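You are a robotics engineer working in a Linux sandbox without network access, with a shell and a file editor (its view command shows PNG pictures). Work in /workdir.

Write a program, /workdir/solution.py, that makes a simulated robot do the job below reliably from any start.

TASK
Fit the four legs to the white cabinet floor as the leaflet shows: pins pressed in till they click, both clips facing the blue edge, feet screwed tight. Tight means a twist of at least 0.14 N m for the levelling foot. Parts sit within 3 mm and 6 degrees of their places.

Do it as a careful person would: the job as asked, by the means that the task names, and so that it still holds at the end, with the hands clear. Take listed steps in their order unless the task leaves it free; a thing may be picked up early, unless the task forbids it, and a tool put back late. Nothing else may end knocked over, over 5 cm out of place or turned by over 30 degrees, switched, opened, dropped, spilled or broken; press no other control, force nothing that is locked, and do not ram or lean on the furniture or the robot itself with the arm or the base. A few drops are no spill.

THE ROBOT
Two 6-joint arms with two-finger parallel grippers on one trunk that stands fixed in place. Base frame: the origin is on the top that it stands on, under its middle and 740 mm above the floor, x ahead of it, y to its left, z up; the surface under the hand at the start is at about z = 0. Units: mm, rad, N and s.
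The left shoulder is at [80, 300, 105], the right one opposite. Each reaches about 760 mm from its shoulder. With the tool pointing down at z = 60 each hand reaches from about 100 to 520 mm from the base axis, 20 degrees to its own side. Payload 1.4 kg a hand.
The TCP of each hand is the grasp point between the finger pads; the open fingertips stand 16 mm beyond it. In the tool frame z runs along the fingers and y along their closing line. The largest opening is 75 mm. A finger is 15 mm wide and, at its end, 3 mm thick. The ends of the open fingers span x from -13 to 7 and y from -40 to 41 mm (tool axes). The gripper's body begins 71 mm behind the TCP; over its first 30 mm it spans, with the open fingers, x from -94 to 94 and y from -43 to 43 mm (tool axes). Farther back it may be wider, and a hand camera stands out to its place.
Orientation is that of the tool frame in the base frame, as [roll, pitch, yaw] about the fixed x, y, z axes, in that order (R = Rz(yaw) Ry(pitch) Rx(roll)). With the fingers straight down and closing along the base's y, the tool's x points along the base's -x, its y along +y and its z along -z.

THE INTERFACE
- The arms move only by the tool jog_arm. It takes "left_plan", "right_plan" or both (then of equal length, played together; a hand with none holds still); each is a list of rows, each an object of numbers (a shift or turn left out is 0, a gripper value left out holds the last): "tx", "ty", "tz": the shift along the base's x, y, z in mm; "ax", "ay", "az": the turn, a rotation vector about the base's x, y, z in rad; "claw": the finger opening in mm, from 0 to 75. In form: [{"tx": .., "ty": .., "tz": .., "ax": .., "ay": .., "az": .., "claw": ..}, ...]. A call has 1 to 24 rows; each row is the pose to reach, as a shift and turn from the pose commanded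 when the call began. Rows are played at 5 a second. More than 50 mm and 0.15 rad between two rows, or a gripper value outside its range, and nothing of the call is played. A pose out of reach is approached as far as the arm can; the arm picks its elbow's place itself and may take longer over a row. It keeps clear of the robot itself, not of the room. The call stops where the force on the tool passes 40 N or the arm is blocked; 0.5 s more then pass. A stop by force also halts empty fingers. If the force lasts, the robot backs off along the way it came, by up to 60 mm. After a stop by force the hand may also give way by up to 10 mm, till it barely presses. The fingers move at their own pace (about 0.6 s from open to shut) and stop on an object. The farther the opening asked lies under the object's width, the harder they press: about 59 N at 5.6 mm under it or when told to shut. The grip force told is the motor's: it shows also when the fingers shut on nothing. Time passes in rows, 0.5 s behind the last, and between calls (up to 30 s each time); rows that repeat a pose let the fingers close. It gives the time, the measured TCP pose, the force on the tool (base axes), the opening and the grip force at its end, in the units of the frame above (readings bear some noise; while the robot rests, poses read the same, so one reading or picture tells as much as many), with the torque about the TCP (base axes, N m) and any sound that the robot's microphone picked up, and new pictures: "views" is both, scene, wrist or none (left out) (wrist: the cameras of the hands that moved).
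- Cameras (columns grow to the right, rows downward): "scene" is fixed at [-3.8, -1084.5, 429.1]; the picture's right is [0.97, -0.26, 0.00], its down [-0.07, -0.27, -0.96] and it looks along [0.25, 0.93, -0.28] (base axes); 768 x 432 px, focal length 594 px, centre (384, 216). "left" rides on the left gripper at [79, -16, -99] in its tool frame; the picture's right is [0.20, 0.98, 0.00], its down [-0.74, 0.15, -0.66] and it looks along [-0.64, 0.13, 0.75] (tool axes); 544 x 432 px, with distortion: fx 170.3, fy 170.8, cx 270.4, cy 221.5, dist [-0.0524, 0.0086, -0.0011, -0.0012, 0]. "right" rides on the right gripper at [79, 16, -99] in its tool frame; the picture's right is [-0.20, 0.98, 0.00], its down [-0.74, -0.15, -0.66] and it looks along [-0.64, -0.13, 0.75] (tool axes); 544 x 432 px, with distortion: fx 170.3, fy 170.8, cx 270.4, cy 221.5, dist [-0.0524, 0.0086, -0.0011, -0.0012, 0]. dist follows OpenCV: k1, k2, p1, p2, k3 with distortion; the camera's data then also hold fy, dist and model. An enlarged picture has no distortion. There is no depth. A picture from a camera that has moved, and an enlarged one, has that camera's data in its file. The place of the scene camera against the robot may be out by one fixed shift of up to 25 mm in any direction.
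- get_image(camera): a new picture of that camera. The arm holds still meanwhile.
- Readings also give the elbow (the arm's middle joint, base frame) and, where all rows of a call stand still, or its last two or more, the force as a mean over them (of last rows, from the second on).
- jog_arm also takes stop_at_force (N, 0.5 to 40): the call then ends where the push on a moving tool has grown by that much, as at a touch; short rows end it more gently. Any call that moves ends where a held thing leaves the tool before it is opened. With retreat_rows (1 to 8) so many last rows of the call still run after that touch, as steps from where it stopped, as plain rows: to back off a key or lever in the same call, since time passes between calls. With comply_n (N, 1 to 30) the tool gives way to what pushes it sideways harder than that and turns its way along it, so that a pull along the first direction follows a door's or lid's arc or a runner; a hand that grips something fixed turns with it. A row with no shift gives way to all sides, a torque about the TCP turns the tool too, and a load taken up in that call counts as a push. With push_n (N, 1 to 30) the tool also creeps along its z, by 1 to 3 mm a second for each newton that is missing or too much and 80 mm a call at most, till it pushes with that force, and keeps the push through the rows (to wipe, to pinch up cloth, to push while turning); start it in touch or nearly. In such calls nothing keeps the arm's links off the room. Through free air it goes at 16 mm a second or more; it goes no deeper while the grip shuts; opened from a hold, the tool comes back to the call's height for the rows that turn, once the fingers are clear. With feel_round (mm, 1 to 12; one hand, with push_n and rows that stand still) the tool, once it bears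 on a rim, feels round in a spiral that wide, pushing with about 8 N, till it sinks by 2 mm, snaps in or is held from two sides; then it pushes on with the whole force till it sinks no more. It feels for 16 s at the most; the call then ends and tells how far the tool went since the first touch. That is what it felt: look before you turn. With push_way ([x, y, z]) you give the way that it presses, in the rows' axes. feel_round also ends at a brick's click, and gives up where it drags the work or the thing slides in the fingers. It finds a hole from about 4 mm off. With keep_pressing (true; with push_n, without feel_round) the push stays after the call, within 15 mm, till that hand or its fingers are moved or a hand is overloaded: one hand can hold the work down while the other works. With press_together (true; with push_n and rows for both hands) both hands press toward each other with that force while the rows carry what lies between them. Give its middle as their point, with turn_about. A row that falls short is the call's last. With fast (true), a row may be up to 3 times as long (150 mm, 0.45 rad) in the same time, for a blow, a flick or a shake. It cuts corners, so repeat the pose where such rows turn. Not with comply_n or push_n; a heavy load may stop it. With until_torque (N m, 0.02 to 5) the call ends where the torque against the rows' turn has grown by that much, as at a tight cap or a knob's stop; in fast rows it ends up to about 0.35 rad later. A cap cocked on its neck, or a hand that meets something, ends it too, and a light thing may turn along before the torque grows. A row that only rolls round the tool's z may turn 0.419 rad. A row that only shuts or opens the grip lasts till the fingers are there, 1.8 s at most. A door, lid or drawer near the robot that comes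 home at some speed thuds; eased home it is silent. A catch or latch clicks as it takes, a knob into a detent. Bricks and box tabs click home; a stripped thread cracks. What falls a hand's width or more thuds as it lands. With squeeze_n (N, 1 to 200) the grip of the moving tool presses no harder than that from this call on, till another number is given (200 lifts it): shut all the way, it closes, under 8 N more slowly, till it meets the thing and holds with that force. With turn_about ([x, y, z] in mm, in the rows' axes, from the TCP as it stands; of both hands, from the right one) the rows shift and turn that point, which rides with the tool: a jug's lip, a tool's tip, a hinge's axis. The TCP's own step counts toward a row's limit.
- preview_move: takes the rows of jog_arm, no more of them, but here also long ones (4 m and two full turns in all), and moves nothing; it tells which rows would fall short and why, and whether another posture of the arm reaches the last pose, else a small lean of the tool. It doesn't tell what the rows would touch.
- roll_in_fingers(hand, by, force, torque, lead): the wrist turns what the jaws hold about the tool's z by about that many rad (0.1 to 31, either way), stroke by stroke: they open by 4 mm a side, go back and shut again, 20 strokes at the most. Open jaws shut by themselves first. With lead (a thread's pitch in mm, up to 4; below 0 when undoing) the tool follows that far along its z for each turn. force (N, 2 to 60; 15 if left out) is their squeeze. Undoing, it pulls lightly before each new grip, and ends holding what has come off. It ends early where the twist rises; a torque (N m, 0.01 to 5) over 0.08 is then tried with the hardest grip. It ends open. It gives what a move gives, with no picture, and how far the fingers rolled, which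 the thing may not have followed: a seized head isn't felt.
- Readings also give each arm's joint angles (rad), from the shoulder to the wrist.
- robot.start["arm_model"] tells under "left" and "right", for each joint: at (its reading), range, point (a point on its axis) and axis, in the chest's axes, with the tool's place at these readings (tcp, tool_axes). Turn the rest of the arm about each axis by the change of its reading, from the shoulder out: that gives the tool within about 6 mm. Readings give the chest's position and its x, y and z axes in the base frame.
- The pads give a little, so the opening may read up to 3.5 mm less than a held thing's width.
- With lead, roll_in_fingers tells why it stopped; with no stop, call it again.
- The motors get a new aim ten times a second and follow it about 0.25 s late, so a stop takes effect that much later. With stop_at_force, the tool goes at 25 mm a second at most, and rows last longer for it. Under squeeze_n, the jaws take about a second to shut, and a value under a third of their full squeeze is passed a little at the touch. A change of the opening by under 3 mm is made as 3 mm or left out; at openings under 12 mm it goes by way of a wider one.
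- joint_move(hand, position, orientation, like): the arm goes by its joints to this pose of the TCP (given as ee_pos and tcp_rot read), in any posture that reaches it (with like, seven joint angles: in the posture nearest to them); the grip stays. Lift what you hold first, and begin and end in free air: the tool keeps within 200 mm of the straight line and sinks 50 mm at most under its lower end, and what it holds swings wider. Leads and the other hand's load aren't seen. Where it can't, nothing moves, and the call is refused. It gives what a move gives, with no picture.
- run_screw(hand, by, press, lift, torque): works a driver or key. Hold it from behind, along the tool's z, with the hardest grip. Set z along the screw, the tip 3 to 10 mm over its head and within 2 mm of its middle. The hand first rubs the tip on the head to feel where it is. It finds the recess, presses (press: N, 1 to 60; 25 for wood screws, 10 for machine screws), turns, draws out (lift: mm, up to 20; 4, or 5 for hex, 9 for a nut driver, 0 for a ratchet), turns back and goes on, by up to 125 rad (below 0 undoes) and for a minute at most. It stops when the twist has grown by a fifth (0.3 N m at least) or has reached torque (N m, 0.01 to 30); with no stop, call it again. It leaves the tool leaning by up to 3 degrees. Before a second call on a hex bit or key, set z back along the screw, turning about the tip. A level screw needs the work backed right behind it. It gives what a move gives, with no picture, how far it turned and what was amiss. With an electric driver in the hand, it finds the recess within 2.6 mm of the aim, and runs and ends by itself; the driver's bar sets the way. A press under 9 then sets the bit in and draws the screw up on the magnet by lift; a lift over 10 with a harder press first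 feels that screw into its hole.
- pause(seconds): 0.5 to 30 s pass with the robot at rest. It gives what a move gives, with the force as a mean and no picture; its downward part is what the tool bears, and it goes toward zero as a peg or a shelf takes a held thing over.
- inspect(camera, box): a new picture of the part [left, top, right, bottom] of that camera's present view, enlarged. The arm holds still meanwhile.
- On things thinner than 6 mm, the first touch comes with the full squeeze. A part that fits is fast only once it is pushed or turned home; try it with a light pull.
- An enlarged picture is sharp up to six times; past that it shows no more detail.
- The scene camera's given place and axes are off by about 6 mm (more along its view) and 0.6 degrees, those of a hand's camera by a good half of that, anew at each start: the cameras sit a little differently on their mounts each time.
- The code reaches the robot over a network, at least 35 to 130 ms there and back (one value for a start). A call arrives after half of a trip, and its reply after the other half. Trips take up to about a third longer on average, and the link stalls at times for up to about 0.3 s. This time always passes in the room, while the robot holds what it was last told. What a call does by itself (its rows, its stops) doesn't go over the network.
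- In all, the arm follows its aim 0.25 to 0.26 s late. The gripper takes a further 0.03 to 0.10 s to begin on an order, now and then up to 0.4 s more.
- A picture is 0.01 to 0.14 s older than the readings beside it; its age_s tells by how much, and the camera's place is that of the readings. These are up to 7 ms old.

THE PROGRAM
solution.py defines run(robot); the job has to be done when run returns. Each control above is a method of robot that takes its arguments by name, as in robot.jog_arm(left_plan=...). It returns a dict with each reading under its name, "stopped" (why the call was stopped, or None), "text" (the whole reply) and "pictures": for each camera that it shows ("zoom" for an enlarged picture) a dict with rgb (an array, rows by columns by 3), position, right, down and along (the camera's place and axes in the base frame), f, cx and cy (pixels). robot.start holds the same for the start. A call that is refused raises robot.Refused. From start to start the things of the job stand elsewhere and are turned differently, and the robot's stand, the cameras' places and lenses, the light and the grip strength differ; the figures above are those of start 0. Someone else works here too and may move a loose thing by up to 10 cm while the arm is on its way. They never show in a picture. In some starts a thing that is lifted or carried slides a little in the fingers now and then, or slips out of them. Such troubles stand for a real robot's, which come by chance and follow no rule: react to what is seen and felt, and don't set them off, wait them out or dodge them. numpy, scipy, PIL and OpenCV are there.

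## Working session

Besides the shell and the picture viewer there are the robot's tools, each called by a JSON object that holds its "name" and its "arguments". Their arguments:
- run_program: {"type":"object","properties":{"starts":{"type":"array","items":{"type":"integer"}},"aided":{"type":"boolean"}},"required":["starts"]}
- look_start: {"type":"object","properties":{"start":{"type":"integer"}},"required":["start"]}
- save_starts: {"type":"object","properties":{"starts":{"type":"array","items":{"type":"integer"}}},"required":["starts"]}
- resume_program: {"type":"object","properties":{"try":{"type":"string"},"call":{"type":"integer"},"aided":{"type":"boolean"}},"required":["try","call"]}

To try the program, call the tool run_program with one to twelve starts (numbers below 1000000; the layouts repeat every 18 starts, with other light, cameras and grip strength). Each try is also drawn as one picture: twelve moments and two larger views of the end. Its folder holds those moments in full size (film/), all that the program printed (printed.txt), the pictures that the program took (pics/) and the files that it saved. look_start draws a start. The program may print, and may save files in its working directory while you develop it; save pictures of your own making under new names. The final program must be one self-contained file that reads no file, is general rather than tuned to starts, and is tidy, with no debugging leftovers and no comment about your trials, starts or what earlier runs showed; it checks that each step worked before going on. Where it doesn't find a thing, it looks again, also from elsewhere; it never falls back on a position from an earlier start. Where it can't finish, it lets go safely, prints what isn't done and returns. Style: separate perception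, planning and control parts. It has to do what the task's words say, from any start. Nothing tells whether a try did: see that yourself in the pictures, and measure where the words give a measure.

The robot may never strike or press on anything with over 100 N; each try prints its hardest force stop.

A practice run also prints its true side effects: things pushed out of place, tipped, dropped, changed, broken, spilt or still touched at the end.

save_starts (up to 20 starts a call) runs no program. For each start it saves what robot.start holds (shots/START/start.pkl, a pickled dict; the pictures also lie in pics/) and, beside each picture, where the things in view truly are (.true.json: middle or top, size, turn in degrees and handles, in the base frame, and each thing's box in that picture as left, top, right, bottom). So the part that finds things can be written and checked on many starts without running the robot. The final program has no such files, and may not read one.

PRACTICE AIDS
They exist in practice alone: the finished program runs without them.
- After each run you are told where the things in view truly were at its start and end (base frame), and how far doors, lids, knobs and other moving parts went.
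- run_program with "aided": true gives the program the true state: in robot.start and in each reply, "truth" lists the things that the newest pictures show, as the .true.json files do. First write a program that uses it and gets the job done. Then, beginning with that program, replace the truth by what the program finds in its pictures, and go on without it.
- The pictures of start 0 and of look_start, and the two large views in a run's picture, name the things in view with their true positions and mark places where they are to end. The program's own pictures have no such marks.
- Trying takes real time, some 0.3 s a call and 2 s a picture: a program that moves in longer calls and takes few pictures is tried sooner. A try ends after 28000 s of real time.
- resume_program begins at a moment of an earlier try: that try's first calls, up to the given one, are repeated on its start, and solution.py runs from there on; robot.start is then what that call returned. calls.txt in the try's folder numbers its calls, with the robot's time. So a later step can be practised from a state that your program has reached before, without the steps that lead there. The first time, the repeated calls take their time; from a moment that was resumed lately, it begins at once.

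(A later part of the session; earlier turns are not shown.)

```bash
cd /workdir && cat src/70_job.py
```

```text
class Job:
    """The steps of the leaflet, each checked before the next."""

    PATIENCE = 10  # tries at one step before giving up
    TWIST = 0.19  # N m, at which a stroke on a foot ends
    PACE = 0.25, 0.4  # rad in a row, as a foot is turned and as the open hand goes back

    def __init__(self, robot):
        self.arms = Arm(robot, "left"), Arm(robot, "right")
        self.scene = Scene(np.array([arm.kinematics.base for arm in self.arms]))
        self.arm, self.ready, self.views = self.arms[0], [], []
        self.taken_from = self.search_from = None
        far_first = range(len(HOLES))[::-1]
        self.steps = [("fit", kind, hole) for kind in KINDS for hole in far_first if hole in kind.holes]
        self.steps += [("straighten", CLIP, hole) for hole in CLIP.holes]

    # ---- getting about

    def space(self, arm=None, gap=None, **what):
        arm = arm or self.arm
        other = self.arms[arm is self.arms[0]]
        return Space(self.scene, arm.kinematics, other.kinematics, arm.gap if gap is None else gap, **what)

    def go(self, q, gap=None):
        arm = self.arm
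        space = self.space(gap=gap, held=arm.held)
        way = space.low_route(arm.q, q) if arm.held else None
        if way is None:
            way = space.route(arm.q, q)
        if way is None:
            raise Setback("there is no free way")
        arm.travel(space.rows(way, 25 if arm.held else 40), gap)

    def go_to(self, hand, gap=None):
        self.go(self.arm.kinematics.solve(hand)[0], gap)

    def use(self, arm):
        """Only one arm works at a time; the other is parked."""
        if arm is not self.arm:
            self.go(parked(self.arm.kinematics))
            self.arm = arm

    def look_down_on(self, place, near=None, height=125.0):
        """Go above a place and take a wide picture."""
        arm = self.arm
        q = viewpoint(self.space(held=arm.held), place, height, arm.q if near is None else near)
        if q is None:
            raise Setback("a place can't be looked at")
        self.go(q)
        return self.look()

    def visit(self, place):
        """Look down on a place with the arm that is better placed for it."""
        for arm in sorted(self.ready, key=lambda arm: length(place[:2] - arm.kinematics.base) - 200 * (arm is self.arm)):
            if viewpoint(self.space(arm), place, 125, arm.q) is not None:
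                self.use(arm)
                break
        return self.look_down_on(place)

    def look(self):
        self.views.append(self.arm.look())
        return self.views[-1]

    def handiest(self, plan, gap, hole):
        """Take up the arm whose plan for a leg costs least. Returns the rest of that plan."""
        plans = [(plan(self.space(arm, gap, but_leg=hole)), arm) for arm in self.ready]
        (cost, *rest), arm = min(plans, key=lambda each: each[0][0] + 0.5 * (each[1] is not self.arm))
        if np.isinf(cost):
            raise Setback("no hand can get at the leg")
        self.use(arm)
        return rest

    # ---- finding things

    def survey(self):
        """Find the floor, calibrate each arm that can reach it, and take stock of the parts."""
        scene, (left, right) = self.scene, self.arms
        for self.arm in right, left:
            self.go(parked(self.arm.kinematics))
        for arm, azimuths in (left, (45, 90, 0, -45)), (left, (-65, -25, 20, 65)), (right, (45, 0, -45, -90)):
            if scene.board is None:
                self.look_around(arm, azimuths)
                scene.board = seek_board(self.views)
        if scene.board is None:
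            raise Impasse("the cabinet floor was not found")
        for arm in self.arms:
            if length(scene.board[:2, 3] - arm.kinematics.base) < 570:
                self.calibrate(arm)
        if not self.ready:
            raise Impasse("the cabinet floor was not seen well")
        scene.leaflet = find_leaflet(self.views, scene.board)
        scene.map_ground(self.views)
        self.take_stock()

    def look_around(self, arm, azimuths):
        self.use(arm)
        for azimuth in np.radians(azimuths):
            self.go(lookout(arm.kinematics, azimuth))
            self.look()

    def calibrate(self, arm):
        """Learn an arm's errors from the way that it sees the floor in varied postures."""
        scene, sightings = self.scene, []

        def sight(view):
            fit = view.kinematics is arm.kinematics and find_board(view, scene.board)
            if fit:
                sightings.append(sighting(view, fit))
                scene.board = calibrate(arm.kinematics, sightings, scene.board, bool(self.ready))
                for each in self.views:
                    each.relocate()

        if not any(view.kinematics is arm.kinematics for view in self.views):
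            self.look_around(arm, arm.kinematics.sign * np.array([40, 0, -45]))
        for view in self.views:
            sight(view)
        scene.leaflet = find_leaflet(self.views, scene.board)
        self.use(arm)
        for q in calibration_poses(self.space()):
            with contextlib.suppress(Setback):
                self.go(q)
                sight(self.look())
        if len(sightings) >= 4:
            self.ready.append(arm)

    def refind_board(self):
        scene = self.scene
        view = self.look_down_on(scene.board[:3, 3] * [1, 1, 0], height=170)
        held = [(self.arm.load, self.arm.held.kind.shape.hulls)] if self.arm.held else []
        view = view.without([part.solid for part in scene.parts()] + held, 3)
        fit = find_board(view, scene.board)
        board = upright(fit.frame[:3, 3] * [1, 1, 0], yaw_of(fit.frame)) if fit else seek_board([view])
        if board is not None and length(difference(board, scene.board)) > 4:
            scene.board = board

    def measure(self, part, reach):
        """Find a loose part near where it should be, in an enlarged picture. Returns its pose as seen, or None."""
        kind = part.kind
        view = self.arm.zoom(carry(part.frame, kind.bounds(reach + 4)))
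        fit = find_resting(kind, self.scene.unhidden(view, part.frame, but=part), part.frame, reach)
        if not fit.convinces(50):
            return None
        seen = tidied(kind, fit.frame)
        part.frame = self.scene.grounded(kind, seen)
        return seen

    def examine(self, kind, place):
        """Take a closer look at a place where a part may be."""
        scene, view, part = self.scene, self.views[-1], Part(kind, kind.standing(place))
        if view.kinematics is not self.arm.kinematics or length(view.q - self.arm.q) > 0.01 \
                or not scene.in_plain_view(view, part, 270):
            self.visit(place)
        views = scene.unexplained(sorted(self.views, key=lambda view: view.distance(part.frame))[:5])
        places = scene.on_surface(place + lattice(np.arange(-18, 19, 2), np.arange(-18, 19, 2), 0))
        hints = scene.hints(views, kind, places) * scene.has_room(kind, places)
        if hints.max() < 0.4:
            return
        place = places[hints.argmax()]
        part.frame = kind.standing(place)
        if kind in scene.astray:
            view = self.arm.zoom(place + np.vstack([kind.bounds(28), ring(kind.shape.height / 2 + 22, 10)]))
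            part.frame = find_astray(kind, scene.unexplained([view])[0], place)
        if part.frame is not None and self.measure(part, 9) is not None and scene.is_new(part):
            scene.add(part)

    def take_stock(self):
        """Look for all the parts that are still to be fitted and whose places aren't known."""
        scene, examined = self.scene, {kind: [] for kind in KINDS}
        first, self.search_from = self.search_from, None
        for lookout_place in search_places(scene, first):
            if not any(scene.lacking(kind) > 0 for kind in KINDS):
                break
            with contextlib.suppress(Setback):
                self.visit(lookout_place)
            for kind in TUBE, SOCKET, FOOT, PIN, CLIP:
                centre = first if first is not None and kind in scene.astray else scene.board[:3, 3]
                for place in scene.proposals(self.views, kind, centre) if self.views and scene.lacking(kind) > 0 else []:
                    if scene.lacking(kind) > 0 and scene.has_room(kind, place[None])[0] \
                            and all(length(place - other) > 12 for other in examined[kind]):
                        examined[kind].append(place)
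                        with contextlib.suppress(Setback):
                            self.examine(kind, place)
            scene.map_ground(self.views)
        scene.astray = {kind for kind in scene.astray if scene.lacking(kind) > 0}

    def check_surroundings(self, view):
        """Make sure that the parts in view still stand where they stood."""
        for part in list(self.scene.loose):
            if self.scene.in_plain_view(view, part, 300) and not self.scene.looks_right(view, part) \
                    and self.measure(part, 7) is None:
                self.lose(part)

    def lose(self, part):
        self.scene.loose.remove(part)
        self.begin_search(part.kind, part.place)
        raise Setback(f"a {part.kind.name} is gone from its place")

    def begin_search(self, kind, place):
        """A part has gone astray near a place, so the pictures taken so far are out of date."""
        self.scene.astray.add(kind)
        self.search_from = place * [1, 1, 0]
        self.discard_views()

    def discard_views(self):
        self.scene.earlier, self.views = self.scene.earlier or self.scene.ground, []

    # ---- taking a part

    def fetch(self, kind, hole):
        """Take up a part for a leg, after a search if one is called for."""
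        scene = self.scene
        for searches in range(3):
            if self.search_from is not None or searches:
                self.take_stock()
            if any(part.kind is kind for part in scene.loose):
                break
            scene.shunned += [view.hand for view in self.views[-12:]]
            self.discard_views()
        else:
            raise Impasse(f"no {kind.name} is to be found")
        arms = sorted(self.ready, key=lambda arm: arm is not self.arm)
        choice = plan_fetch(scene, {arm: functools.partial(self.space, arm) for arm in arms}, kind, hole)
        if choice is None:
            self.begin_search(kind, next(part.place for part in scene.loose if part.kind is kind))
            scene.loose = [part for part in scene.loose if part.kind is not kind]
            raise Setback(f"no hand can get at a {kind.name}")
        self.pick(*choice)

    def pick(self, arm, part, grasp):
        self.use(arm)
        planned = part.frame
        hand = plan_pick(self.space(gap=grasp.gap, but=part), grasp, planned)[1]
        self.check_surroundings(self.look_down_on(part.middle * [1, 1, 0], arm.kinematics.solve(hand)[0]))
        self.go_to(backed(hand, BACK_OFF), grasp.gap)
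        seen = self.measure(part, 6)
        if seen is None:
            self.lose(part)
        if length(difference(seen, planned) * np.repeat([1, 0.25], 3)) > 12:
            raise Setback(f"a {part.kind.name} has shifted")
        hand = seen @ inverse(planned) @ hand
        arm.move(hand)
        arm.settle(hand, PAD, 1.0)
        grip = inverse(arm.hand) @ seen
        grip[1, 3] = grasp.grip[1, 3]
        arm.set_fingers(0)
        if not grasp.width - 4 < arm.gap < grasp.widest + 1.5:
            arm.set_fingers(grasp.gap)
            arm.move(backed(hand, BACK_OFF))
            raise Setback(f"the grip on a {part.kind.name} missed")
        self.scene.loose.remove(part)
        arm.held, self.taken_from = Part(part.kind, grip), seen
        arm.move(shifted(hand, LIFT * UP), step=7)

    def set_down(self):
        """Leave the held part where it can be taken anew: a pin in its rack, anything else on a free place."""
        arm, kind = self.arm, self.arm.held.kind
        if kind is PIN and not tilt_of(self.taken_from):
            hand = self.taken_from @ inverse(arm.held.frame)
        else:
            hand = plan_set_down(self.space(gap=arm.gap + OPENING), arm.held, arm.load[:3, 3])
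        if hand is None:
            raise Setback(f"there is no place for the {kind.name}")
        self.go_to(shifted(hand, LIFT * UP))
        arm.line(shifted(hand, 4 * UP), step=5)
        arm.line(hand, 3)
        self.begin_search(kind, Part(kind, arm.load).middle)
        self.let_go()

    # ---- putting a part on its leg

    def see_held(self, view):
        """Measure how the part sits in the fingers; it may have slid or swung there."""
        arm, fits = self.arm, []
        for reach, swings in (3, [0]), (9, [0]), (15, [0]), (9, range(-40, 41, 5)):
            fits.append(find_held(arm.held.kind, view, arm.held.frame, reach, swings))
            if fits[-1].support > Fit.ENOUGH + 0.1:
                break
        fit = max(fits, key=lambda fit: fit.merit)
        if not fit.convinces(25):
            raise Setback(f"the {arm.held.kind.name} was not seen in the fingers")
        arm.held.frame = inverse(view.hand) @ fit.frame

    def line_up(self, hole):
        """Measure the held part and the mouth that it goes into. Returns the leg's frame at the table's height."""
        arm, scene, kind = self.arm, self.scene, self.arm.held.kind
        shape, height = (kind.host.shape, kind.host.seat) if kind.host else (HOLE, 0.0)
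        prior, mouth = scene.on_leg(hole, height), UP * (kind.entry - height)
        around_mouth = carry(prior, ring(34 if kind.host is SOCKET else 22, mouth[2]))
        view = arm.zoom(np.vstack([carry(arm.load, kind.bounds(5)), around_mouth]))
        self.see_held(view)
        others = [part.solid for part in scene.leg(hole) if part.kind is not kind.host]
        view = scene.unhidden(view, prior, but_leg=hole).without(others + [(arm.load, kind.shape.hulls)], 1)
        host = locate(shape, view, prior, spread([4, 4, 1 if kind.host else 0.4], 0.5), np.eye(6)[:2] * 6)
        if not host.convinces(30):
            self.refind_board()
            raise Setback(f"the place for the {kind.name} was not seen")
        return upright(carry(host.frame, mouth[None])[0] - UP * kind.entry, yaw_of(scene.board))

    def over(self, leg, height):
        """The hand's pose that has the held part upright on a leg's axis."""
        held = self.arm.held
        yaw = yaw_of(leg) + CLIP_LEAD if held.kind is CLIP else yaw_of(self.arm.load)
        return upright(leg[:3, 3] + UP * height, yaw) @ inverse(held.frame)

    def height(self, leg):
        return self.arm.load[2, 3] - leg[2, 3]

    def enter(self, hole):
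        """Bring the held part into its mouth, trying a little aside where it bears on the rim."""
        arm, kind = self.arm, self.arm.held.kind
        cost, home = plan_fit(self.space(but_leg=hole), kind, arm.held.frame, hole)
        if np.isinf(cost):
            self.set_down()
            raise Setback(f"the {kind.name} can't be brought to its place as it is held")
        self.go_to(hover_pose(kind, arm.held.frame, home))
        for aside in np.vstack([np.zeros((2, 3)), ring(1.8, 0, 4)]):
            leg = shifted(self.line_up(hole), aside)
            if self.height(leg) < kind.clear + 7:
                arm.move(shifted(arm.hand, UP * (kind.clear + 10 - self.height(leg))))
            arm.move(self.over(leg, self.height(leg)))
            arm.move(self.over(leg, kind.entry + 3))
            arm.settle(self.over(leg, kind.entry + 3), arm.held.place, 0.7 if kind in (SOCKET, CLIP) else 1.2)
            arm.line(self.over(leg, kind.entry - 10), 5 if kind is PIN else 0, step=3)
            if self.height(leg) < kind.entry - 4.5:
                return leg
            hover = hover_pose(kind, arm.held.frame, self.over(leg, kind.seat))
            arm.move(self.over(leg, (hover @ arm.held.frame)[2, 3]))
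            arm.move(hover)
        raise Setback(f"the {kind.name} would not go in")

    def slide_home(self, leg, height):
        self.arm.line(self.over(leg, height), step=7)
        self.arm.line(self.over(leg, height), 8)

    def click_home(self, course, forces):
        """Push harder and harder on a pin till it clicks; course() gives the hand's next pose."""
        for force in forces:
            if "snap" in self.arm.sounds or self.arm.line(course(), force):
                break
        return "snap" in self.arm.sounds

    def let_go(self):
        """Open the fingers and draw them back; from a pin they first rise, as they may be inside a socket."""
        arm, kind = self.arm, self.arm.held.kind
        arm.held = None
        arm.relax()
        arm.set_fingers(arm.gap + (6 if kind is PIN else 15))
        if kind is PIN:
            arm.move(shifted(arm.hand, UP * 12), step=6)
        arm.move(backed(arm.hand, BACK_OFF - 12 * (kind is PIN)), step=8)

    def put_on(self, hole):
        """Put the held part on a leg. A pin that is held from the side is left to be pressed home afterward."""
        arm, kind = self.arm, self.arm.held.kind
        height, arm.sounds = THREAD_START if kind is FOOT else kind.seat, ""
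        try:
            leg = self.enter(hole)
            if kind is not PIN:
                self.slide_home(leg, height)
            elif abs(lean_of(arm.held.frame)) < 0.6:
                self.click_home(lambda: self.over(leg, self.height(leg) - 2), (15, 21, 26, 30))
        except Slip:
            if length(carry(arm.hand, PAD[None])[0, :2] - self.scene.on_leg(hole, 0)[:2, 3]) > 20:
                raise
            arm.move(backed(arm.hand, BACK_OFF))
            arm.set_fingers(kind.width + OPENING)
        self.scene.fitted[hole][kind] = height
        if arm.held:
            self.let_go()

    # ---- making sure of a leg

    def inspect_leg(self, hole, look):
        """The pose that look() fits to an enlarged picture of a leg, from here or from elsewhere; None if it fails."""
        for looks in range(3):
            if looks:
                self.scene.shunned.append(self.arm.hand)
                top = max(part.place[2] + part.kind.shape.height for part in self.scene.leg(hole))
                self.look_down_on(self.scene.on_leg(hole, top)[:3, 3], height=top + 55)
            fit = look()
            if fit.support > Fit.ENOUGH - 0.05 and fit.count > 40:
                return fit.frame
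        return None

    def see_on_leg(self, kind, hole):
        """The pose of the topmost part on a leg, or None if it isn't there."""
        scene = self.scene
        prior = scene.on_leg(hole, scene.fitted[hole][kind])

        def look():
            view = scene.unhidden(self.arm.zoom(carry(prior, kind.bounds(10))), prior, but_leg=hole)
            if kind is CLIP:
                return find_clip_on_leg(view.without([(scene.on_leg(hole, TUBE.seat), TUBE_OVER_CLIP)], 1), prior)
            return find_on_leg(kind, view, prior)

        return self.inspect_leg(hole, look)

    def confirm(self, kind, hole):
        """The pose of the part just put on a leg. If it isn't there, it has gone astray."""
        frame = self.see_on_leg(kind, hole)
        if frame is None:
            del self.scene.fitted[hole][kind]
            self.begin_search(kind, self.scene.on_leg(hole, 0)[:3, 3])
            raise Setback(f"a {kind.name} is not on its leg")
        return frame

    def press_home(self, kind, hole, frame):
        """Press on a part with the fingertips."""
        top = frame[:3, 3] + UP * kind.shape.height
        hand, = self.handiest(lambda space: plan_press(space, top), kind.top, hole)
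        arm = self.arm
        self.go_to(backed(hand, BACK_OFF), kind.top)
        arm.move(shifted(hand, 4 * UP))
        arm.settle(shifted(hand, 4 * UP), FINGERTIPS, 1.0)
        if kind is PIN:
            self.click_home(lambda: shifted(hand, UP * (arm.hand[2, 3] - hand[2, 3] - 3)), (10, 20, 28, 33, 37))
        else:
            arm.line(shifted(hand, UP * (kind.seat - frame[2, 3])), 12, step=5)
        arm.move(backed(hand, BACK_OFF))

    def screw(self, hole):
        """Turn a foot clockwise, stroke by stroke and pressing, till two strokes in a row meet the full twist."""
        gap, heights = FOOT.width + OPENING, self.scene.fitted[hole]
        grip, first, sweep = self.handiest(lambda space: plan_strokes(space, hole), gap, hole)
        arm, axis = self.arm, self.scene.on_leg(hole, 0)[:3, 3]

        def at(yaw, height):
            return upright(axis * [1, 1, 0] + UP * height, yaw) @ inverse(grip)

        def arc(begin, end, pace, height, sink=0.0):
            shares = np.linspace(0, 1, int(abs(end - begin) / pace) + 2)[1:]
            return [at(begin + (end - begin) * share, height - sink * share) for share in shares]

        self.go_to(backed(at(first, THREAD_START), 25), gap)
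        axis = carry(self.confirm(FOOT, hole), UP[None] * FOOT.hold)[0]
        self.go_to(backed(at(first, THREAD_START), 25))
        arm.move(at(first, heights[FOOT]))
        stops, overrun = 0, 0.0
        while stops < 2 and overrun < 1.2 * THREAD_PITCH:
            arm.settle(at(first, heights[FOOT]), PAD, 2.0)
            arm.set_fingers(0)
            if abs(arm.gap - FOOT.width + 1.5) > 3:
                raise Setback("the grip on a foot missed")
            sink = THREAD_PITCH * sweep / (2 * np.pi)
            last = heights[FOOT] - sink < FOOT.seat + 1
            force = 33 if last else 24
            arm.line(at(first, heights[FOOT]), force)
            stroke = arc(first, first - sweep, 0.12 if last else self.PACE[0], (arm.hand @ grip)[2, 3], sink)
            halted = arm.through(stroke, force, **({"until_torque": self.TWIST} if last else {"fast": True}))
            angle = (first - yaw_of(arm.hand @ grip) + 0.5) % (2 * np.pi) - 0.5
            lower = heights[FOOT] - THREAD_PITCH * angle / (2 * np.pi)
            heights[FOOT], overrun = max(lower, FOOT.seat), overrun + max(0, FOOT.seat - lower)
            stops = stops + 1 if halted and "torque" in halted else 0
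            arm.relax()
            arm.set_fingers(gap)
            if halted:
                arm.take_bearings()
            arm.through(arc(first - angle, first, self.PACE[1], heights[FOOT]), fast=True)
        arm.move(backed(at(first, THREAD_START), 25))
        return stops == 2

    def fit(self, kind, hole):
        """Fit one part to a leg, going on from where an earlier try at it ended."""
        if kind not in self.scene.fitted[hole]:
            if self.arm.held is None:
                self.fetch(kind, hole)
            self.put_on(hole)
        home = self.screw(hole) if kind is FOOT else kind is not PIN or "snap" in self.arm.sounds
        frame = self.confirm(kind, hole)
        if kind is not FOOT and (not home or frame[2, 3] > kind.seat + (6 if kind is PIN else 3)):
            self.press_home(kind, hole, frame)
            frame = self.confirm(kind, hole)
            home = kind is not PIN or "snap" in self.arm.sounds
        if not home or frame[2, 3] > kind.seat + (6 if kind is PIN else 3):
            self.scene.fitted[hole][kind] = max(frame[2, 3], kind.seat)
            raise Setback(f"a {kind.name} is not home")

    def straighten(self, kind, hole):
        """Drag a clip round with the inner face of one finger, till its plate faces the blue edge."""
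        scene, wanted = self.scene, yaw_of(self.scene.board)
        leg, yaw = scene.on_leg(hole, 0), wanted
        for _ in range(12):
            turn_by = np.clip(wrapped(wanted - yaw), -0.4, 0.4)
            hold, = self.handiest(lambda space: plan_drag(space, leg, yaw, yaw + turn_by), WIDEST, hole)
            arm = self.arm

            def at(angle, inward=-4.0, rise=0.0):
                return upright(leg[:3, 3] + UP * rise, yaw + angle) @ shifted(hold, [inward, 0, 0])

            self.go_to(at(0, -6, STRADDLE), WIDEST)
            if abs(turn_by) > 0:
                arm.move(at(0, -6, 10))
                arm.move(at(0))
                arm.settle(at(0), PAD, 1.0)
                arm.through([at(0, 0), at(0, 3.5), at(0, 3.5)]
                            + [at(angle, 3.5) for angle in np.linspace(0, turn_by, int(abs(turn_by) / 0.03) + 2)[1:]]
                            + [at(turn_by, 3.5), at(turn_by, 0), at(turn_by, -6)])
                arm.move(at(turn_by, -6, STRADDLE))
            foot = self.see_on_leg(FOOT, hole)
            if foot is None:
                raise Setback("a foot was not seen")
            leg = upright(foot[:3, 3] * [1, 1, 0], wanted)
            prior = upright(leg[:3, 3] + UP * kind.seat, yaw + turn_by)

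            def look():
                view = scene.unhidden(self.arm.zoom(carry(prior, ring(40, 7))), prior, but_leg=hole)
                above = [(shifted(leg, UP * TUBE.seat), TUBE_OVER_CLIP), (foot, FOOT.shape.hulls)]
                return find_clip_on_leg(view.without(above, 1), prior)

            clip = self.inspect_leg(hole, look)
            if clip is None:
                raise Setback("a clip was not seen")
            yaw = yaw_of(clip)
            if abs(wrapped(wanted - yaw)) < CLIP_TOLERANCE:
                return
        raise Setback("a clip would not face the blue edge")

    # ---- the whole job

    def recover(self, setback, kind, take_anew):
        """After a setback: stop pressing, let go of what is fixed, and set a part down that is to be taken anew."""
        arm = self.arm
        self.scene.shunned.append(arm.hand)
        if isinstance(setback, Slip):
            self.begin_search(kind, arm.hand[:3, 3])
            arm.move(backed(arm.hand, BACK_OFF))
        arm.relax()
        if arm.shut and arm.held is None:
            arm.set_fingers(max(arm.gap, kind.width) + OPENING)
        if arm.held and take_anew:
            self.set_down()

    def carry_out(self, action, kind, hole):
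        self.scene.shunned, setback = [], None
        for tries in range(self.PATIENCE):
            try:
                if setback:
                    self.recover(setback, kind, take_anew=tries % 3 == 0)
                return getattr(self, action)(kind, hole)
            except Setback as trouble:
                setback = trouble
        raise Impasse(setback)

    def work(self):
        self.survey()
        while self.steps:
            self.carry_out(*self.steps[0])
            del self.steps[0]

    def withdraw(self):
        """Let go of anything that is still held, if need be where it is, and take the hand away from the work."""
        arm = self.arm
        arm.relax()
        with contextlib.suppress(Setback):
            if arm.held:
                self.set_down()
        if arm.held:
            lowest = carry(arm.load, arm.held.kind.shape.corners)[:, 2].min()
            arm.line(shifted(arm.hand, -UP * lowest), step=3, stop_at_force=8)
            self.let_go()
        elif arm.shut:
            arm.set_fingers(arm.gap + OPENING)
        self.go(parked(arm.kinematics))


def run(robot):
    job = Job(robot)
    for phase in job.work, job.withdraw:
        try:
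            phase()
        except (Setback, Impasse, robot.Refused) as trouble:
            print(f"Stopped: {trouble}")
    left = [f"{action} the {kind.name} of leg {hole + 1}" for action, kind, hole in job.steps]
    print(f"Not done: {', '.join(left)}" if left else "All four legs are fitted.")
```

```bash
cd /workdir && cat src/10_geometry.py && cat src/dev.py && cat ed.py
```

```text
"""Fit four legs to a cabinet floor: sockets, pins, tubes, toe kick clips and levelling feet."""

import contextlib
import copy
import functools
import itertools
from dataclasses import dataclass, replace

import cv2
import numpy as np
from scipy.ndimage import distance_transform_edt, gaussian_filter1d
from scipy.optimize import linear_sum_assignment
from scipy.sparse import coo_matrix
from scipy.sparse.csgraph import dijkstra
from scipy.spatial import cKDTree
from scipy.spatial.transform import Rotation

# ======================================================================================
# Geometry
# ======================================================================================

UP = np.array([0.0, 0.0, 1.0])
TOOL_DOWN = np.diag([-1.0, 1.0, -1.0])
LEVER = 200.0  # mm per rad, to weigh turns against shifts


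def turn(vector):
    return Rotation.from_rotvec(vector).as_matrix()


def turn_vector(matrix):
    return Rotation.from_matrix(matrix).as_rotvec()


def pose(rotation=np.eye(3), position=(0.0, 0.0, 0.0)):
    rotation, position = np.asarray(rotation, float), np.asarray(position, float)
    out = np.zeros(np.broadcast_shapes(rotation.shape[:-2], position.shape[:-1]) + (4, 4))
    out[..., :3, :3], out[..., :3, 3], out[..., 3, 3] = rotation, position, 1.0
    return out


def upright(position, yaw=0.0):
    return pose(turn(np.multiply.outer(yaw, UP)), position)


def shifted(frame, shift):
    return pose(frame[..., :3, :3], frame[..., :3, 3] + np.asarray(shift, float))


def nudged(frame, step):
    """The frame shifted by step[:3] and turned about its origin by step[3:] / LEVER."""
    return pose(turn(step[3:] / LEVER) @ frame[:3, :3], frame[:3, 3] + step[:3])


def difference(a, b):
    """The step that nudges frame b onto frame a."""
    spin = turn_vector(a[..., :3, :3] @ np.swapaxes(b[..., :3, :3], -1, -2))
    return np.concatenate([a[..., :3, 3] - b[..., :3, 3], LEVER * spin], -1)


def carry(frame, points):
    return points @ np.swapaxes(frame[..., :3, :3], -1, -2) + frame[..., None, :3, 3]


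def inverse(frame):
    return np.linalg.inv(frame)


def length(vectors):
    return np.linalg.norm(vectors, axis=-1)


def unit(vectors):
    return vectors / (length(vectors)[..., None] + 1e-12)


def gap_to_segment(points, start, end):
    run = end - start
    along = np.clip(((points - start) * run).sum(-1) / (run * run).sum(-1), 0, 1)
    return length(points - start - along[..., None] * run)


def orthonormal(matrix):
    u, _, v = np.linalg.svd(matrix)
    return u @ v


def yaw_of(frame):
    return np.arctan2(frame[1, 0] - frame[0, 1], frame[0, 0] + frame[1, 1])


def tilt_of(frame):
    return np.arccos(np.clip(frame[..., 2, 2], -1, 1))


def bearing(vectors):
    return np.arctan2(vectors[..., 1], vectors[..., 0])


def wrapped(angle):
    return (angle + np.pi) % (2 * np.pi) - np.pi


def hand_axes(yaw, lean=0.0):
    """Fingers down, closing level; a positive lean swings the wrist toward the camera's side."""
    yaw, lean = np.broadcast_arrays(yaw, lean)
    return Rotation.from_euler("ZY", np.stack([yaw, -lean], -1)).as_matrix() @ TOOL_DOWN


def in_batches(function, rows, size):
    return np.concatenate([function(batch) for batch in np.array_split(rows, 1 + len(rows) // size)])


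def gauss_newton(residual, x, rounds, step=1e-3):
    for _ in range(rounds):
        r = residual(x)
        jacobian = np.stack([(residual(x + step * e) - r) / step for e in np.eye(len(x))], 1)
        x = x - np.linalg.lstsq(jacobian, r, rcond=None)[0]
    return x


class Kinematics:
    """One arm's chain, with the corrections that turn its readings into true poses."""

    JOINTS = [0, 1, 3, 4, 5, 6]
    STIFFNESS = np.array([80.0, 80, 80, 10, 10, 10])  # N m per rad
    # Joint offsets, sag per N m, camera mount, stand: expected values and their spread.
    EXPECTED = np.array([0, 0.5, 1.1, 0, 0, 0] + [0.1, 0, 1.9, 2.2] + [0] * 6 + [0, 0, 0, 0, -2.2, 0])
    SPREAD = np.array([2.5, 1.5, 2, 10, 8, 10] + [0.1, 0.1, 0.6, 0.6] + [2.3] * 3 + [1.1] * 3
                      + [18, 10, 3, 0.8, 0.6, 0.4])

    def __init__(self, start, side):
        model, chest = start["arm_model"][side], np.array(start["chest position"], float)
        self.sign = 1.0 if side == "left" else -1.0
        self.home = np.array(model["at"])[self.JOINTS]
        self.limits = np.array(model["range"])[self.JOINTS]
        self.points = np.array(model["point"])[self.JOINTS] + chest
        self.axes = unit(np.array(model["axis"])[self.JOINTS])
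        self.tool = pose(orthonormal(np.array(model["tool_axes"]).T), np.array(model["tcp"]) + chest)
        self.base = self.points[0, :2]
        self.cross = np.cross(self.axes[:, None], np.eye(3)).transpose(0, 2, 1)
        s = self.sign
        view = np.array([[0.204 * s, 0.979, 0], [-0.738, 0.153 * s, -0.657], [-0.643, 0.134 * s, 0.754]])
        self.nominal_mount = pose(orthonormal(view.T), [79, -16 * s, -99])
        self.set_errors(self.EXPECTED)

    def set_errors(self, errors):
        self.errors = errors
        self.mount = nudged(self.nominal_mount, errors[10:16])
        self.stand = nudged(pose(position=self.points[0]), errors[16:]) @ pose(position=-self.points[0])

    def links(self, q):
        """How each link is displaced from its place at the start, for joint angles q."""
        angle = (np.asarray(q) - self.home)[..., None, None]
        spin = np.eye(3) + np.sin(angle) * self.cross + (1 - np.cos(angle)) * (self.cross @ self.cross)
        out = pose(spin, self.points - (spin @ self.points[..., None])[..., 0])
        for i in range(1, 6):
            out[..., i, :, :] = out[..., i - 1, :, :] @ out[..., i, :, :]
        return out

    def joint_lines(self, links):
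        spin = links[..., :3, :3]
        return ((spin @ self.points[..., None])[..., 0] + links[..., :3, 3],
                (spin @ self.axes[..., None])[..., 0])

    def bent(self, q):
        """The angles that the joints truly stand at when they read q."""
        links = self.links(q)
        p, a = self.joint_lines(links)
        tcp = (links[..., 5, :, :] @ self.tool)[..., :3, 3]
        centres = np.stack([(p[..., 1, :] + p[..., 2, :]) / 2, (p[..., 2, :] + p[..., 3, :]) / 2,
                            p[..., 4, :], 0.7 * p[..., 5, :] + 0.3 * tcp], -2)
        borne = np.array([[1.4, 1, 0.45, 1], [0, 1, 0.45, 1], [0, 0, 0.45, 1], [0, 0, 0, 1]]) * 9.81e-3
        moment = borne @ centres - borne.sum(1)[:, None] * p[..., 1:5, :]
        out = q + self.errors[:6] / LEVER
        out[..., 1:5] += (np.cross(moment, -UP) * a[..., 1:5, :]).sum(-1) * self.errors[6:10] / LEVER
        return out

    def read_pose(self, q):
        return self.links(q)[..., 5, :, :] @ self.tool

    def true_links(self, q):
        return self.stand @ self.links(self.bent(q))

    def true_pose(self, q):
        return self.true_links(q)[..., 5, :, :] @ self.tool

    def strain(self, q, force, point):
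        """How far the joints' aim must lie beyond their reading for a point of the tool to push down with a force."""
        links = self.true_links(q)
        p, a = self.joint_lines(links)
        arms = carry(links[..., 5, :, :] @ self.tool, point[None]) - p
        return (np.cross(arms, -force * UP) * a).sum(-1) / 1000 / self.STIFFNESS

    def room(self, q):
        """How far (rad) the joints are from their ends, less a margin."""
        return np.minimum(np.minimum(q - self.limits[:, 0], self.limits[:, 1] - q).min(-1), q[..., 2] - 0.4) - 0.025

    def toward(self, q, goal):
        """One Newton step of the joints toward read poses, and by how much these were missed before."""
        links = self.links(q)
        p, a = self.joint_lines(links)
        now = links[..., 5, :, :] @ self.tool
        miss = difference(goal, now)
        jac = np.concatenate([np.cross(a, now[..., None, :3, 3] - p), LEVER * a], -1)
        step = np.linalg.solve(jac @ np.swapaxes(jac, -1, -2) + np.eye(6), jac @ miss[..., None])
        return q + np.clip(step[..., 0], -0.2, 0.2), length(miss)

    def solve(self, targets):
        """Joint readings for true tool poses, and the room left to the joints' ends (rad; below 0 if out of reach)."""
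        goal = inverse(self.stand) @ np.asarray(targets).reshape(-1, 4, 4)
        q = self._closed_form(goal)
        for _ in range(3):
            q, miss = self.toward(q, goal)
        q = 2 * q - self.bent(q)
        shape = np.shape(targets)[:-2]
        return q.reshape(shape + (6,)), np.where(miss < 1.0, self.room(q), -1.0).reshape(shape)

    def _closed_form(self, goal):
        """Elbow-up angles for a turret, three parallel joints and a two-axis wrist."""
        p, a = self.points, self.axes
        centre = p[5] + a[5] * ((p[4] - p[5]) @ a[5])
        motion = goal @ inverse(self.tool)
        wrist = carry(motion, centre[None])[:, 0]
        swing = wrapped(bearing(wrist[:, :2] - self.base) - bearing(centre[:2] - self.base))
        axes = np.stack([a[1], a[4], np.cross(a[1], a[4])], 1)
        rest = axes.T @ turn(-swing[:, None] * UP) @ motion[:, :3, :3] @ axes
        pitch, side, roll = Rotation.from_matrix(rest).as_euler("XYZ").T

        def flat(point):
            return np.hypot(*(point[..., :2] - self.base).T) + 1j * point[..., 2]

        upper, fore = flat(p[2]) - flat(p[1]), flat(p[3]) - flat(p[2])
        span = flat(wrist) - (flat(centre) - flat(p[3])) * np.exp(-1j * pitch) - flat(p[1])
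        far = np.clip(np.abs(span), 60, abs(upper) + abs(fore) - 1)
        lift = np.arccos(np.clip((far ** 2 + abs(upper) ** 2 - abs(fore) ** 2) / (2 * far * abs(upper)), -1, 1))
        new_upper = abs(upper) * np.exp(1j * (np.angle(span) + lift))
        first, second = -np.angle(new_upper / upper), -np.angle((span - new_upper) / fore)
        return self.home + np.stack([swing * a[0, 2], first, second - first, pitch - second, side,
                                     roll * np.sign(axes[:, 2] @ a[5])], 1)


# ---------------------------------------------------------------- development add-on
import pickle, time, os, traceback, functools
np.set_printoptions(precision=1, suppress=True, linewidth=200, legacy='1.25')
class D: out=None; depth=0; n=0; calls=0; truth=[]; moves=[]; job=None; t=0; views=[]; T0=time.time(); tag=''
NM={'socket':'leg socket','pin':'locking pin','tube':'leg tube','clip':'toe kick clip','foot':'levelling foot'}
def keep(f,x):
    with open(f,'ab') as g: pickle.dump(x,g)
def say(*a): print(' '*D.depth+' '.join(map(str,a)),file=D.out,flush=True)
def brief(x):
    if isinstance(x,Kind): return x.name
    if isinstance(x,Part): return f'{x.kind.name}@{x.place}'
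    if isinstance(x,Arm): return x.side
    if isinstance(x,Grasp): return f'lean{np.degrees(x.lean):.0f}q{np.degrees(x.twist):.0f}'
    if isinstance(x,View): return 'view'
    if isinstance(x,(tuple,list)): return '('+' '.join(brief(y) for y in x[:5])+')'
    if isinstance(x,np.ndarray) and x.shape==(4,4): return f'{x[:3,3]}y{np.degrees(yaw_of(x if x[2,2]>0 else x@pose(TOOL_DOWN))):.0f}'
    if isinstance(x,np.ndarray) and x.size>6: return 'arr'
    return f'{x:.2f}' if isinstance(x,float) else str(x)
def trace(cls,names):
    for name in names:
        def wrap(f,name=name):
            @functools.wraps(f)
            def g(self,*a,**k):
                say(f'{name} {" ".join(map(brief,a))} [c{D.calls} t{D.t:.0f} r{time.time()-D.T0:.0f}]');D.depth+=1
                try:
                    r=f(self,*a,**k)
                    if r is not None and not isinstance(r,View): say('->',brief(r))
                    return r
                except (Setback,Impasse) as e:
                    if not hasattr(e,'told'): e.told=1;say('SETBACK',e)
                    raise
                finally: D.depth-=1
            return g
        if hasattr(cls,name): setattr(cls,name,wrap(getattr(cls,name)))
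class Spy:
    def __init__(s,robot): s._r=robot;s.start=robot.start;s.Refused=robot.Refused
    def __getattr__(s,name):
        def call(**k):
            r=getattr(s._r,name)(**k);D.calls+=1;D.t=r.get('time_s',D.t);D.last=r
            if name=='jog_arm':
                side='left' if 'left_plan' in k else 'right'
                keep('jogs.pkl',dict(c=D.calls,side=side,rows=k[side+'_plan'],opt={a:b for a,b in k.items() if 'plan' not in a},stop=r['stopped'],pos=r[side+'_ee_pos'],rot=r[side+'_tcp_rot'],q=r[side+'_joint angles'],F=r[side+'_contact_force'],T=r[side+'_wrist_torque'],gap=r[side+'_finger_gap'],t=D.t))
                if r['stopped'] and 'torque' not in r['stopped']: say('STOPPED',r['stopped'])
                if r.get('heard'): say('HEARD',r['heard'])
            if r.get('truth') and r.get('pictures'): D.truth=r['truth']
            if 'left_ee_pos' in r: D.reply=r
            return r
        return call
def overlay(view,items,label):
    im=(255*(view.image/255)**(1/1.6)).astype(np.uint8)[...,::-1].copy();im[view.hidden>0]=im[view.hidden>0]*[1,.8,.8]
    for shape,frame,col in items:
        for u in view.outline(shape,frame)[1]: cv2.circle(im,tuple(int(round(v*16)) for v in u),12,col,-1,cv2.LINE_AA,4)
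    cv2.putText(im,label,(3,18),0,.55,(0,255,255),2);cv2.imwrite(f'v{D.n:03d}.jpg',im,[1,85]);D.n+=1
def true_near(name,p):
    c=[x for x in D.truth if x['name']==NM.get(name,name)]
    if not c: return ''
    x=min(c,key=lambda x:length(np.array(x['centre'][:2])-p[:2]));return f"{name}:{x['centre'][:2]} z{x['foot_top_z']} t{x['tilt']} y{x['yaw']:.0f}".replace('.0','')
def to_true(p):
    b=[x for x in D.truth if x['name']=='cabinet floor']
    if not b or D.job.scene.board is None: return p
    B=upright([*b[0]['centre'][:2],0],np.radians(b[0]['yaw']+90));return carry(shifted(B,B[:3,0])@inverse(D.job.scene.board),p[None])[0]
_locate=locate
def locate(shape,view,priors,doubt,ways,step=.8):
    t=time.time();f=_locate(shape,view,priors,doubt,ways,step);name=next((k.name for k in KINDS if k.shape is shape),'pin' if shape is PIN_HEAD else 'clip' if shape is CLIP_RING else 'plate' if shape is CLIP_PLATE else 'hole')
    P=np.reshape(priors,(-1,4,4));prior=P[length(difference(P,f.frame)).argmin()]
    say(f'v{D.n:03d} {name} sup {f.support:.2f} n {f.count:.0f} at {f.frame[:3,3]} {'t%.0f/%.0f'%(np.degrees(tilt_of(f.frame)),np.degrees(bearing(f.frame[:3,2]))) if tilt_of(f.frame)>.1 else 'y%.0f'%np.degrees(yaw_of(f.frame)) if name in ('plate','clip') else ''} d {difference(f.frame,prior)/[1,1,1,3.49,3.49,3.49]} {time.time()-t:.1f}s',true_near(name,to_true(f.frame[:3,3])))
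    keep('views.pkl',dict(n=D.n,name=name,image=view.image.astype(np.uint8),hidden=np.packbits(view.hidden),cam=view.camera,hand=view.hand,focal=view.focal,centre=view.centre,prior=prior,priors=priors,step=step,doubt=doubt,ways=ways,frame=f.frame,support=f.support,truth=D.truth))
    overlay(view,[(shape,f.frame,(0,0,255))],f'{D.n} {name} {f.support:.2f} {f.count:.0f}');return f
_calibrate=calibrate
def calibrate(*a):
    r=_calibrate(*a);say('calibrate',len(a[1]),brief(r));return r
_look=Arm.look
def look(s):
    v=_look(s);sc=D.job.scene
    say(f'v{D.n:03d} wide',brief(s.hand));keep('views.pkl',dict(n=D.n,name='wide',image=v.image.astype(np.uint8),q=s.q,side=s.side,gap=s.gap,truth=D.truth))
    overlay(v,([(BOARD,sc.board,(0,0,255))] if sc.board is not None else [])+[(p.kind.shape,p.frame,(255,0,255)) for p in sc.parts() if v.ahead(p.place)],f'{D.n} wide');return v
Arm.look=look
_follow=Arm.follow
def follow(s,rows,push=0.0,**k):
    q0,lead0=s.q,s.lead;r=_follow(s,rows,push,**k);g=s.kinematics.true_pose(rows[-1]);F=np.array(D.reply[s.side+'_contact_force'])
    keep('moves.pkl',dict(side=s.side,q0=q0,rows=rows,q=s.q,aim=s.aim,lead=s.lead,lead0=lead0,push=push,F=F,T=D.reply[s.side+'_wrist_torque'],held=s.held and s.held.kind.name,stop=r))
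    say(f'~{len(rows)} {brief(s.hand)} miss {difference(s.hand,g)/[1,1,1,3.49,3.49,3.49]} push {push} F {F} Tz {D.reply[s.side+"_wrist_torque"][2]} gap {s.gap}',f'load z {s.load[2,3]:.1f}' if s.held else '',D.reply.get('heard') or '',r or '');return r
Arm.follow=follow
_fingers=Arm.set_fingers
def set_fingers(s,gap):
    _fingers(s,gap);say(f'fingers {gap:.0f} -> {s.gap} {D.reply[s.side+"_finger_force"]}N',D.reply.get('heard') or '',D.reply['stopped'] or '')
Arm.set_fingers=set_fingers
_proposals=Scene.proposals
def proposals(s,views,kind,centre):
    t=time.time();r=_proposals(s,views,kind,centre);say('proposals',kind.name,' '.join(f'{f[0]:.0f},{f[1]:.0f}' for f in r),f'{time.time()-t:.1f}s');return r
Scene.proposals=proposals
def snapshot(job):
    robots=[a.robot for a in job.arms]
    for a in job.arms: a.robot=None
    import sys,types
    class P(pickle.Pickler):
        def persistent_id(s,o):
            if isinstance(o,Kind): return 'kind:'+o.name
            if isinstance(o,type) and globals().get(o.__name__) is o and o.__module__==Job.__module__: return 'class:'+o.__name__
    views=job.views;job.views=[copy.copy(v) for v in views]
    for v in job.views: v.image=v.image[:1,:1]
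    with open(f'job{D.calls:04d}.pkl','wb') as f: P(f).dump(job)
    job.views=views
    for a,r in zip(job.arms,robots): a.robot=r
def restore(path,robot):
    class U(pickle.Unpickler):
        def persistent_load(s,i):
            a,b=i.split(':');return globals()[b] if a=='class' else next(k for k in KINDS if k.name==b)
    job=U(open(path,'rb')).load()
    for a in job.arms: a.robot=robot
    return job
_carry=Job.carry_out
def carry_out(s,*a):
    if SNAP and not s.arm.held: snapshot(s)
    if 'enough' in globals() and enough(s,*a): raise Impasse('enough')
    return _carry(s,*a)
Job.carry_out=carry_out
def odd():
    return ' '.join(f"{x['name'].split()[-1]}{x['centre']}t{x['tilt']}y{x['yaw']:.0f}".replace('.0','').replace(', ',',') for x in D.truth if x['name'] in NM.values())
_recover=Job.recover
def recover(s,e,*a,**k):
    if SNAP: 
        s.arm.look();say('TRUTH',odd())
    return _recover(s,e,*a,**k)
Job.recover=recover
trace(Job,[n for n in vars(Job) if callable(getattr(Job,n)) and n not in ('__init__','space','go','go_to','use','look','over','height','measure','work','fit','inspect_leg','see_held','click_home','handiest','lose','confirm')])
_low=Space.low_route
def low_route(s,a,b):
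    t=time.time();w=_low(s,a,b);say('low_route',None if w is None else (s.kinematics.true_pose(w)@s.held.frame)[::2,2,3].round().astype(int).tolist(),f'{time.time()-t:.1f}s');return w
Space.low_route=low_route
_init=Job.__init__
def init(s,robot):
    if RESUME:
        s.__dict__.update(restore(RESUME,robot).__dict__);Job.survey=lambda s:None;D.calls=int(RESUME[-8:-4])
    else: _init(s,robot)
    D.job=s
Job.__init__=init
_run=run
def run(robot):
    D.out=open('out.txt','w');say(os.getcwd(),time.ctime(),os.getpid());D.truth=robot.start.get('truth',[]);D.T0=time.time();D.calls=D.n=D.depth=0;D.moves=[];D.views=[]
    try: _run(Spy(robot))
    except Exception:
        say(traceback.format_exc());print(traceback.format_exc()[-600:])
    finally:
        import resource;say('END',D.calls,D.t,time.time()-D.T0,'cpu',time.process_time(),'MB',resource.getrusage(0).ru_maxrss//1024)
import glob
def sub(n,a,b,cnt=1):
    f=glob.glob(f'/workdir/src/{n}*.py')[0];s=open(f).read();assert a in s,(f,a);assert cnt!=1 or s.count(a)==1,('many',a);open(f,'w').write(s.replace(a,b))
def method(n,name,new):
    """replace a def (any indent) by new text"""
    import re
    f=glob.glob(f'/workdir/src/{n}*.py')[0];L=open(f).read().split('\n')
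    i=[k for k,l in enumerate(L) if re.match(rf'\s*def {name}\(',l)];assert len(i)==1,(name,i);i=i[0];ind=len(L[i])-len(L[i].lstrip());j=i+1
    while j<len(L) and (not L[j].strip() or len(L[j])-len(L[j].lstrip())>ind): j+=1
    while not L[j-1].strip(): j-=1
    L[i:j]=new.strip('\n').split('\n') if new else [];open(f,'w').write('\n'.join(L))
```

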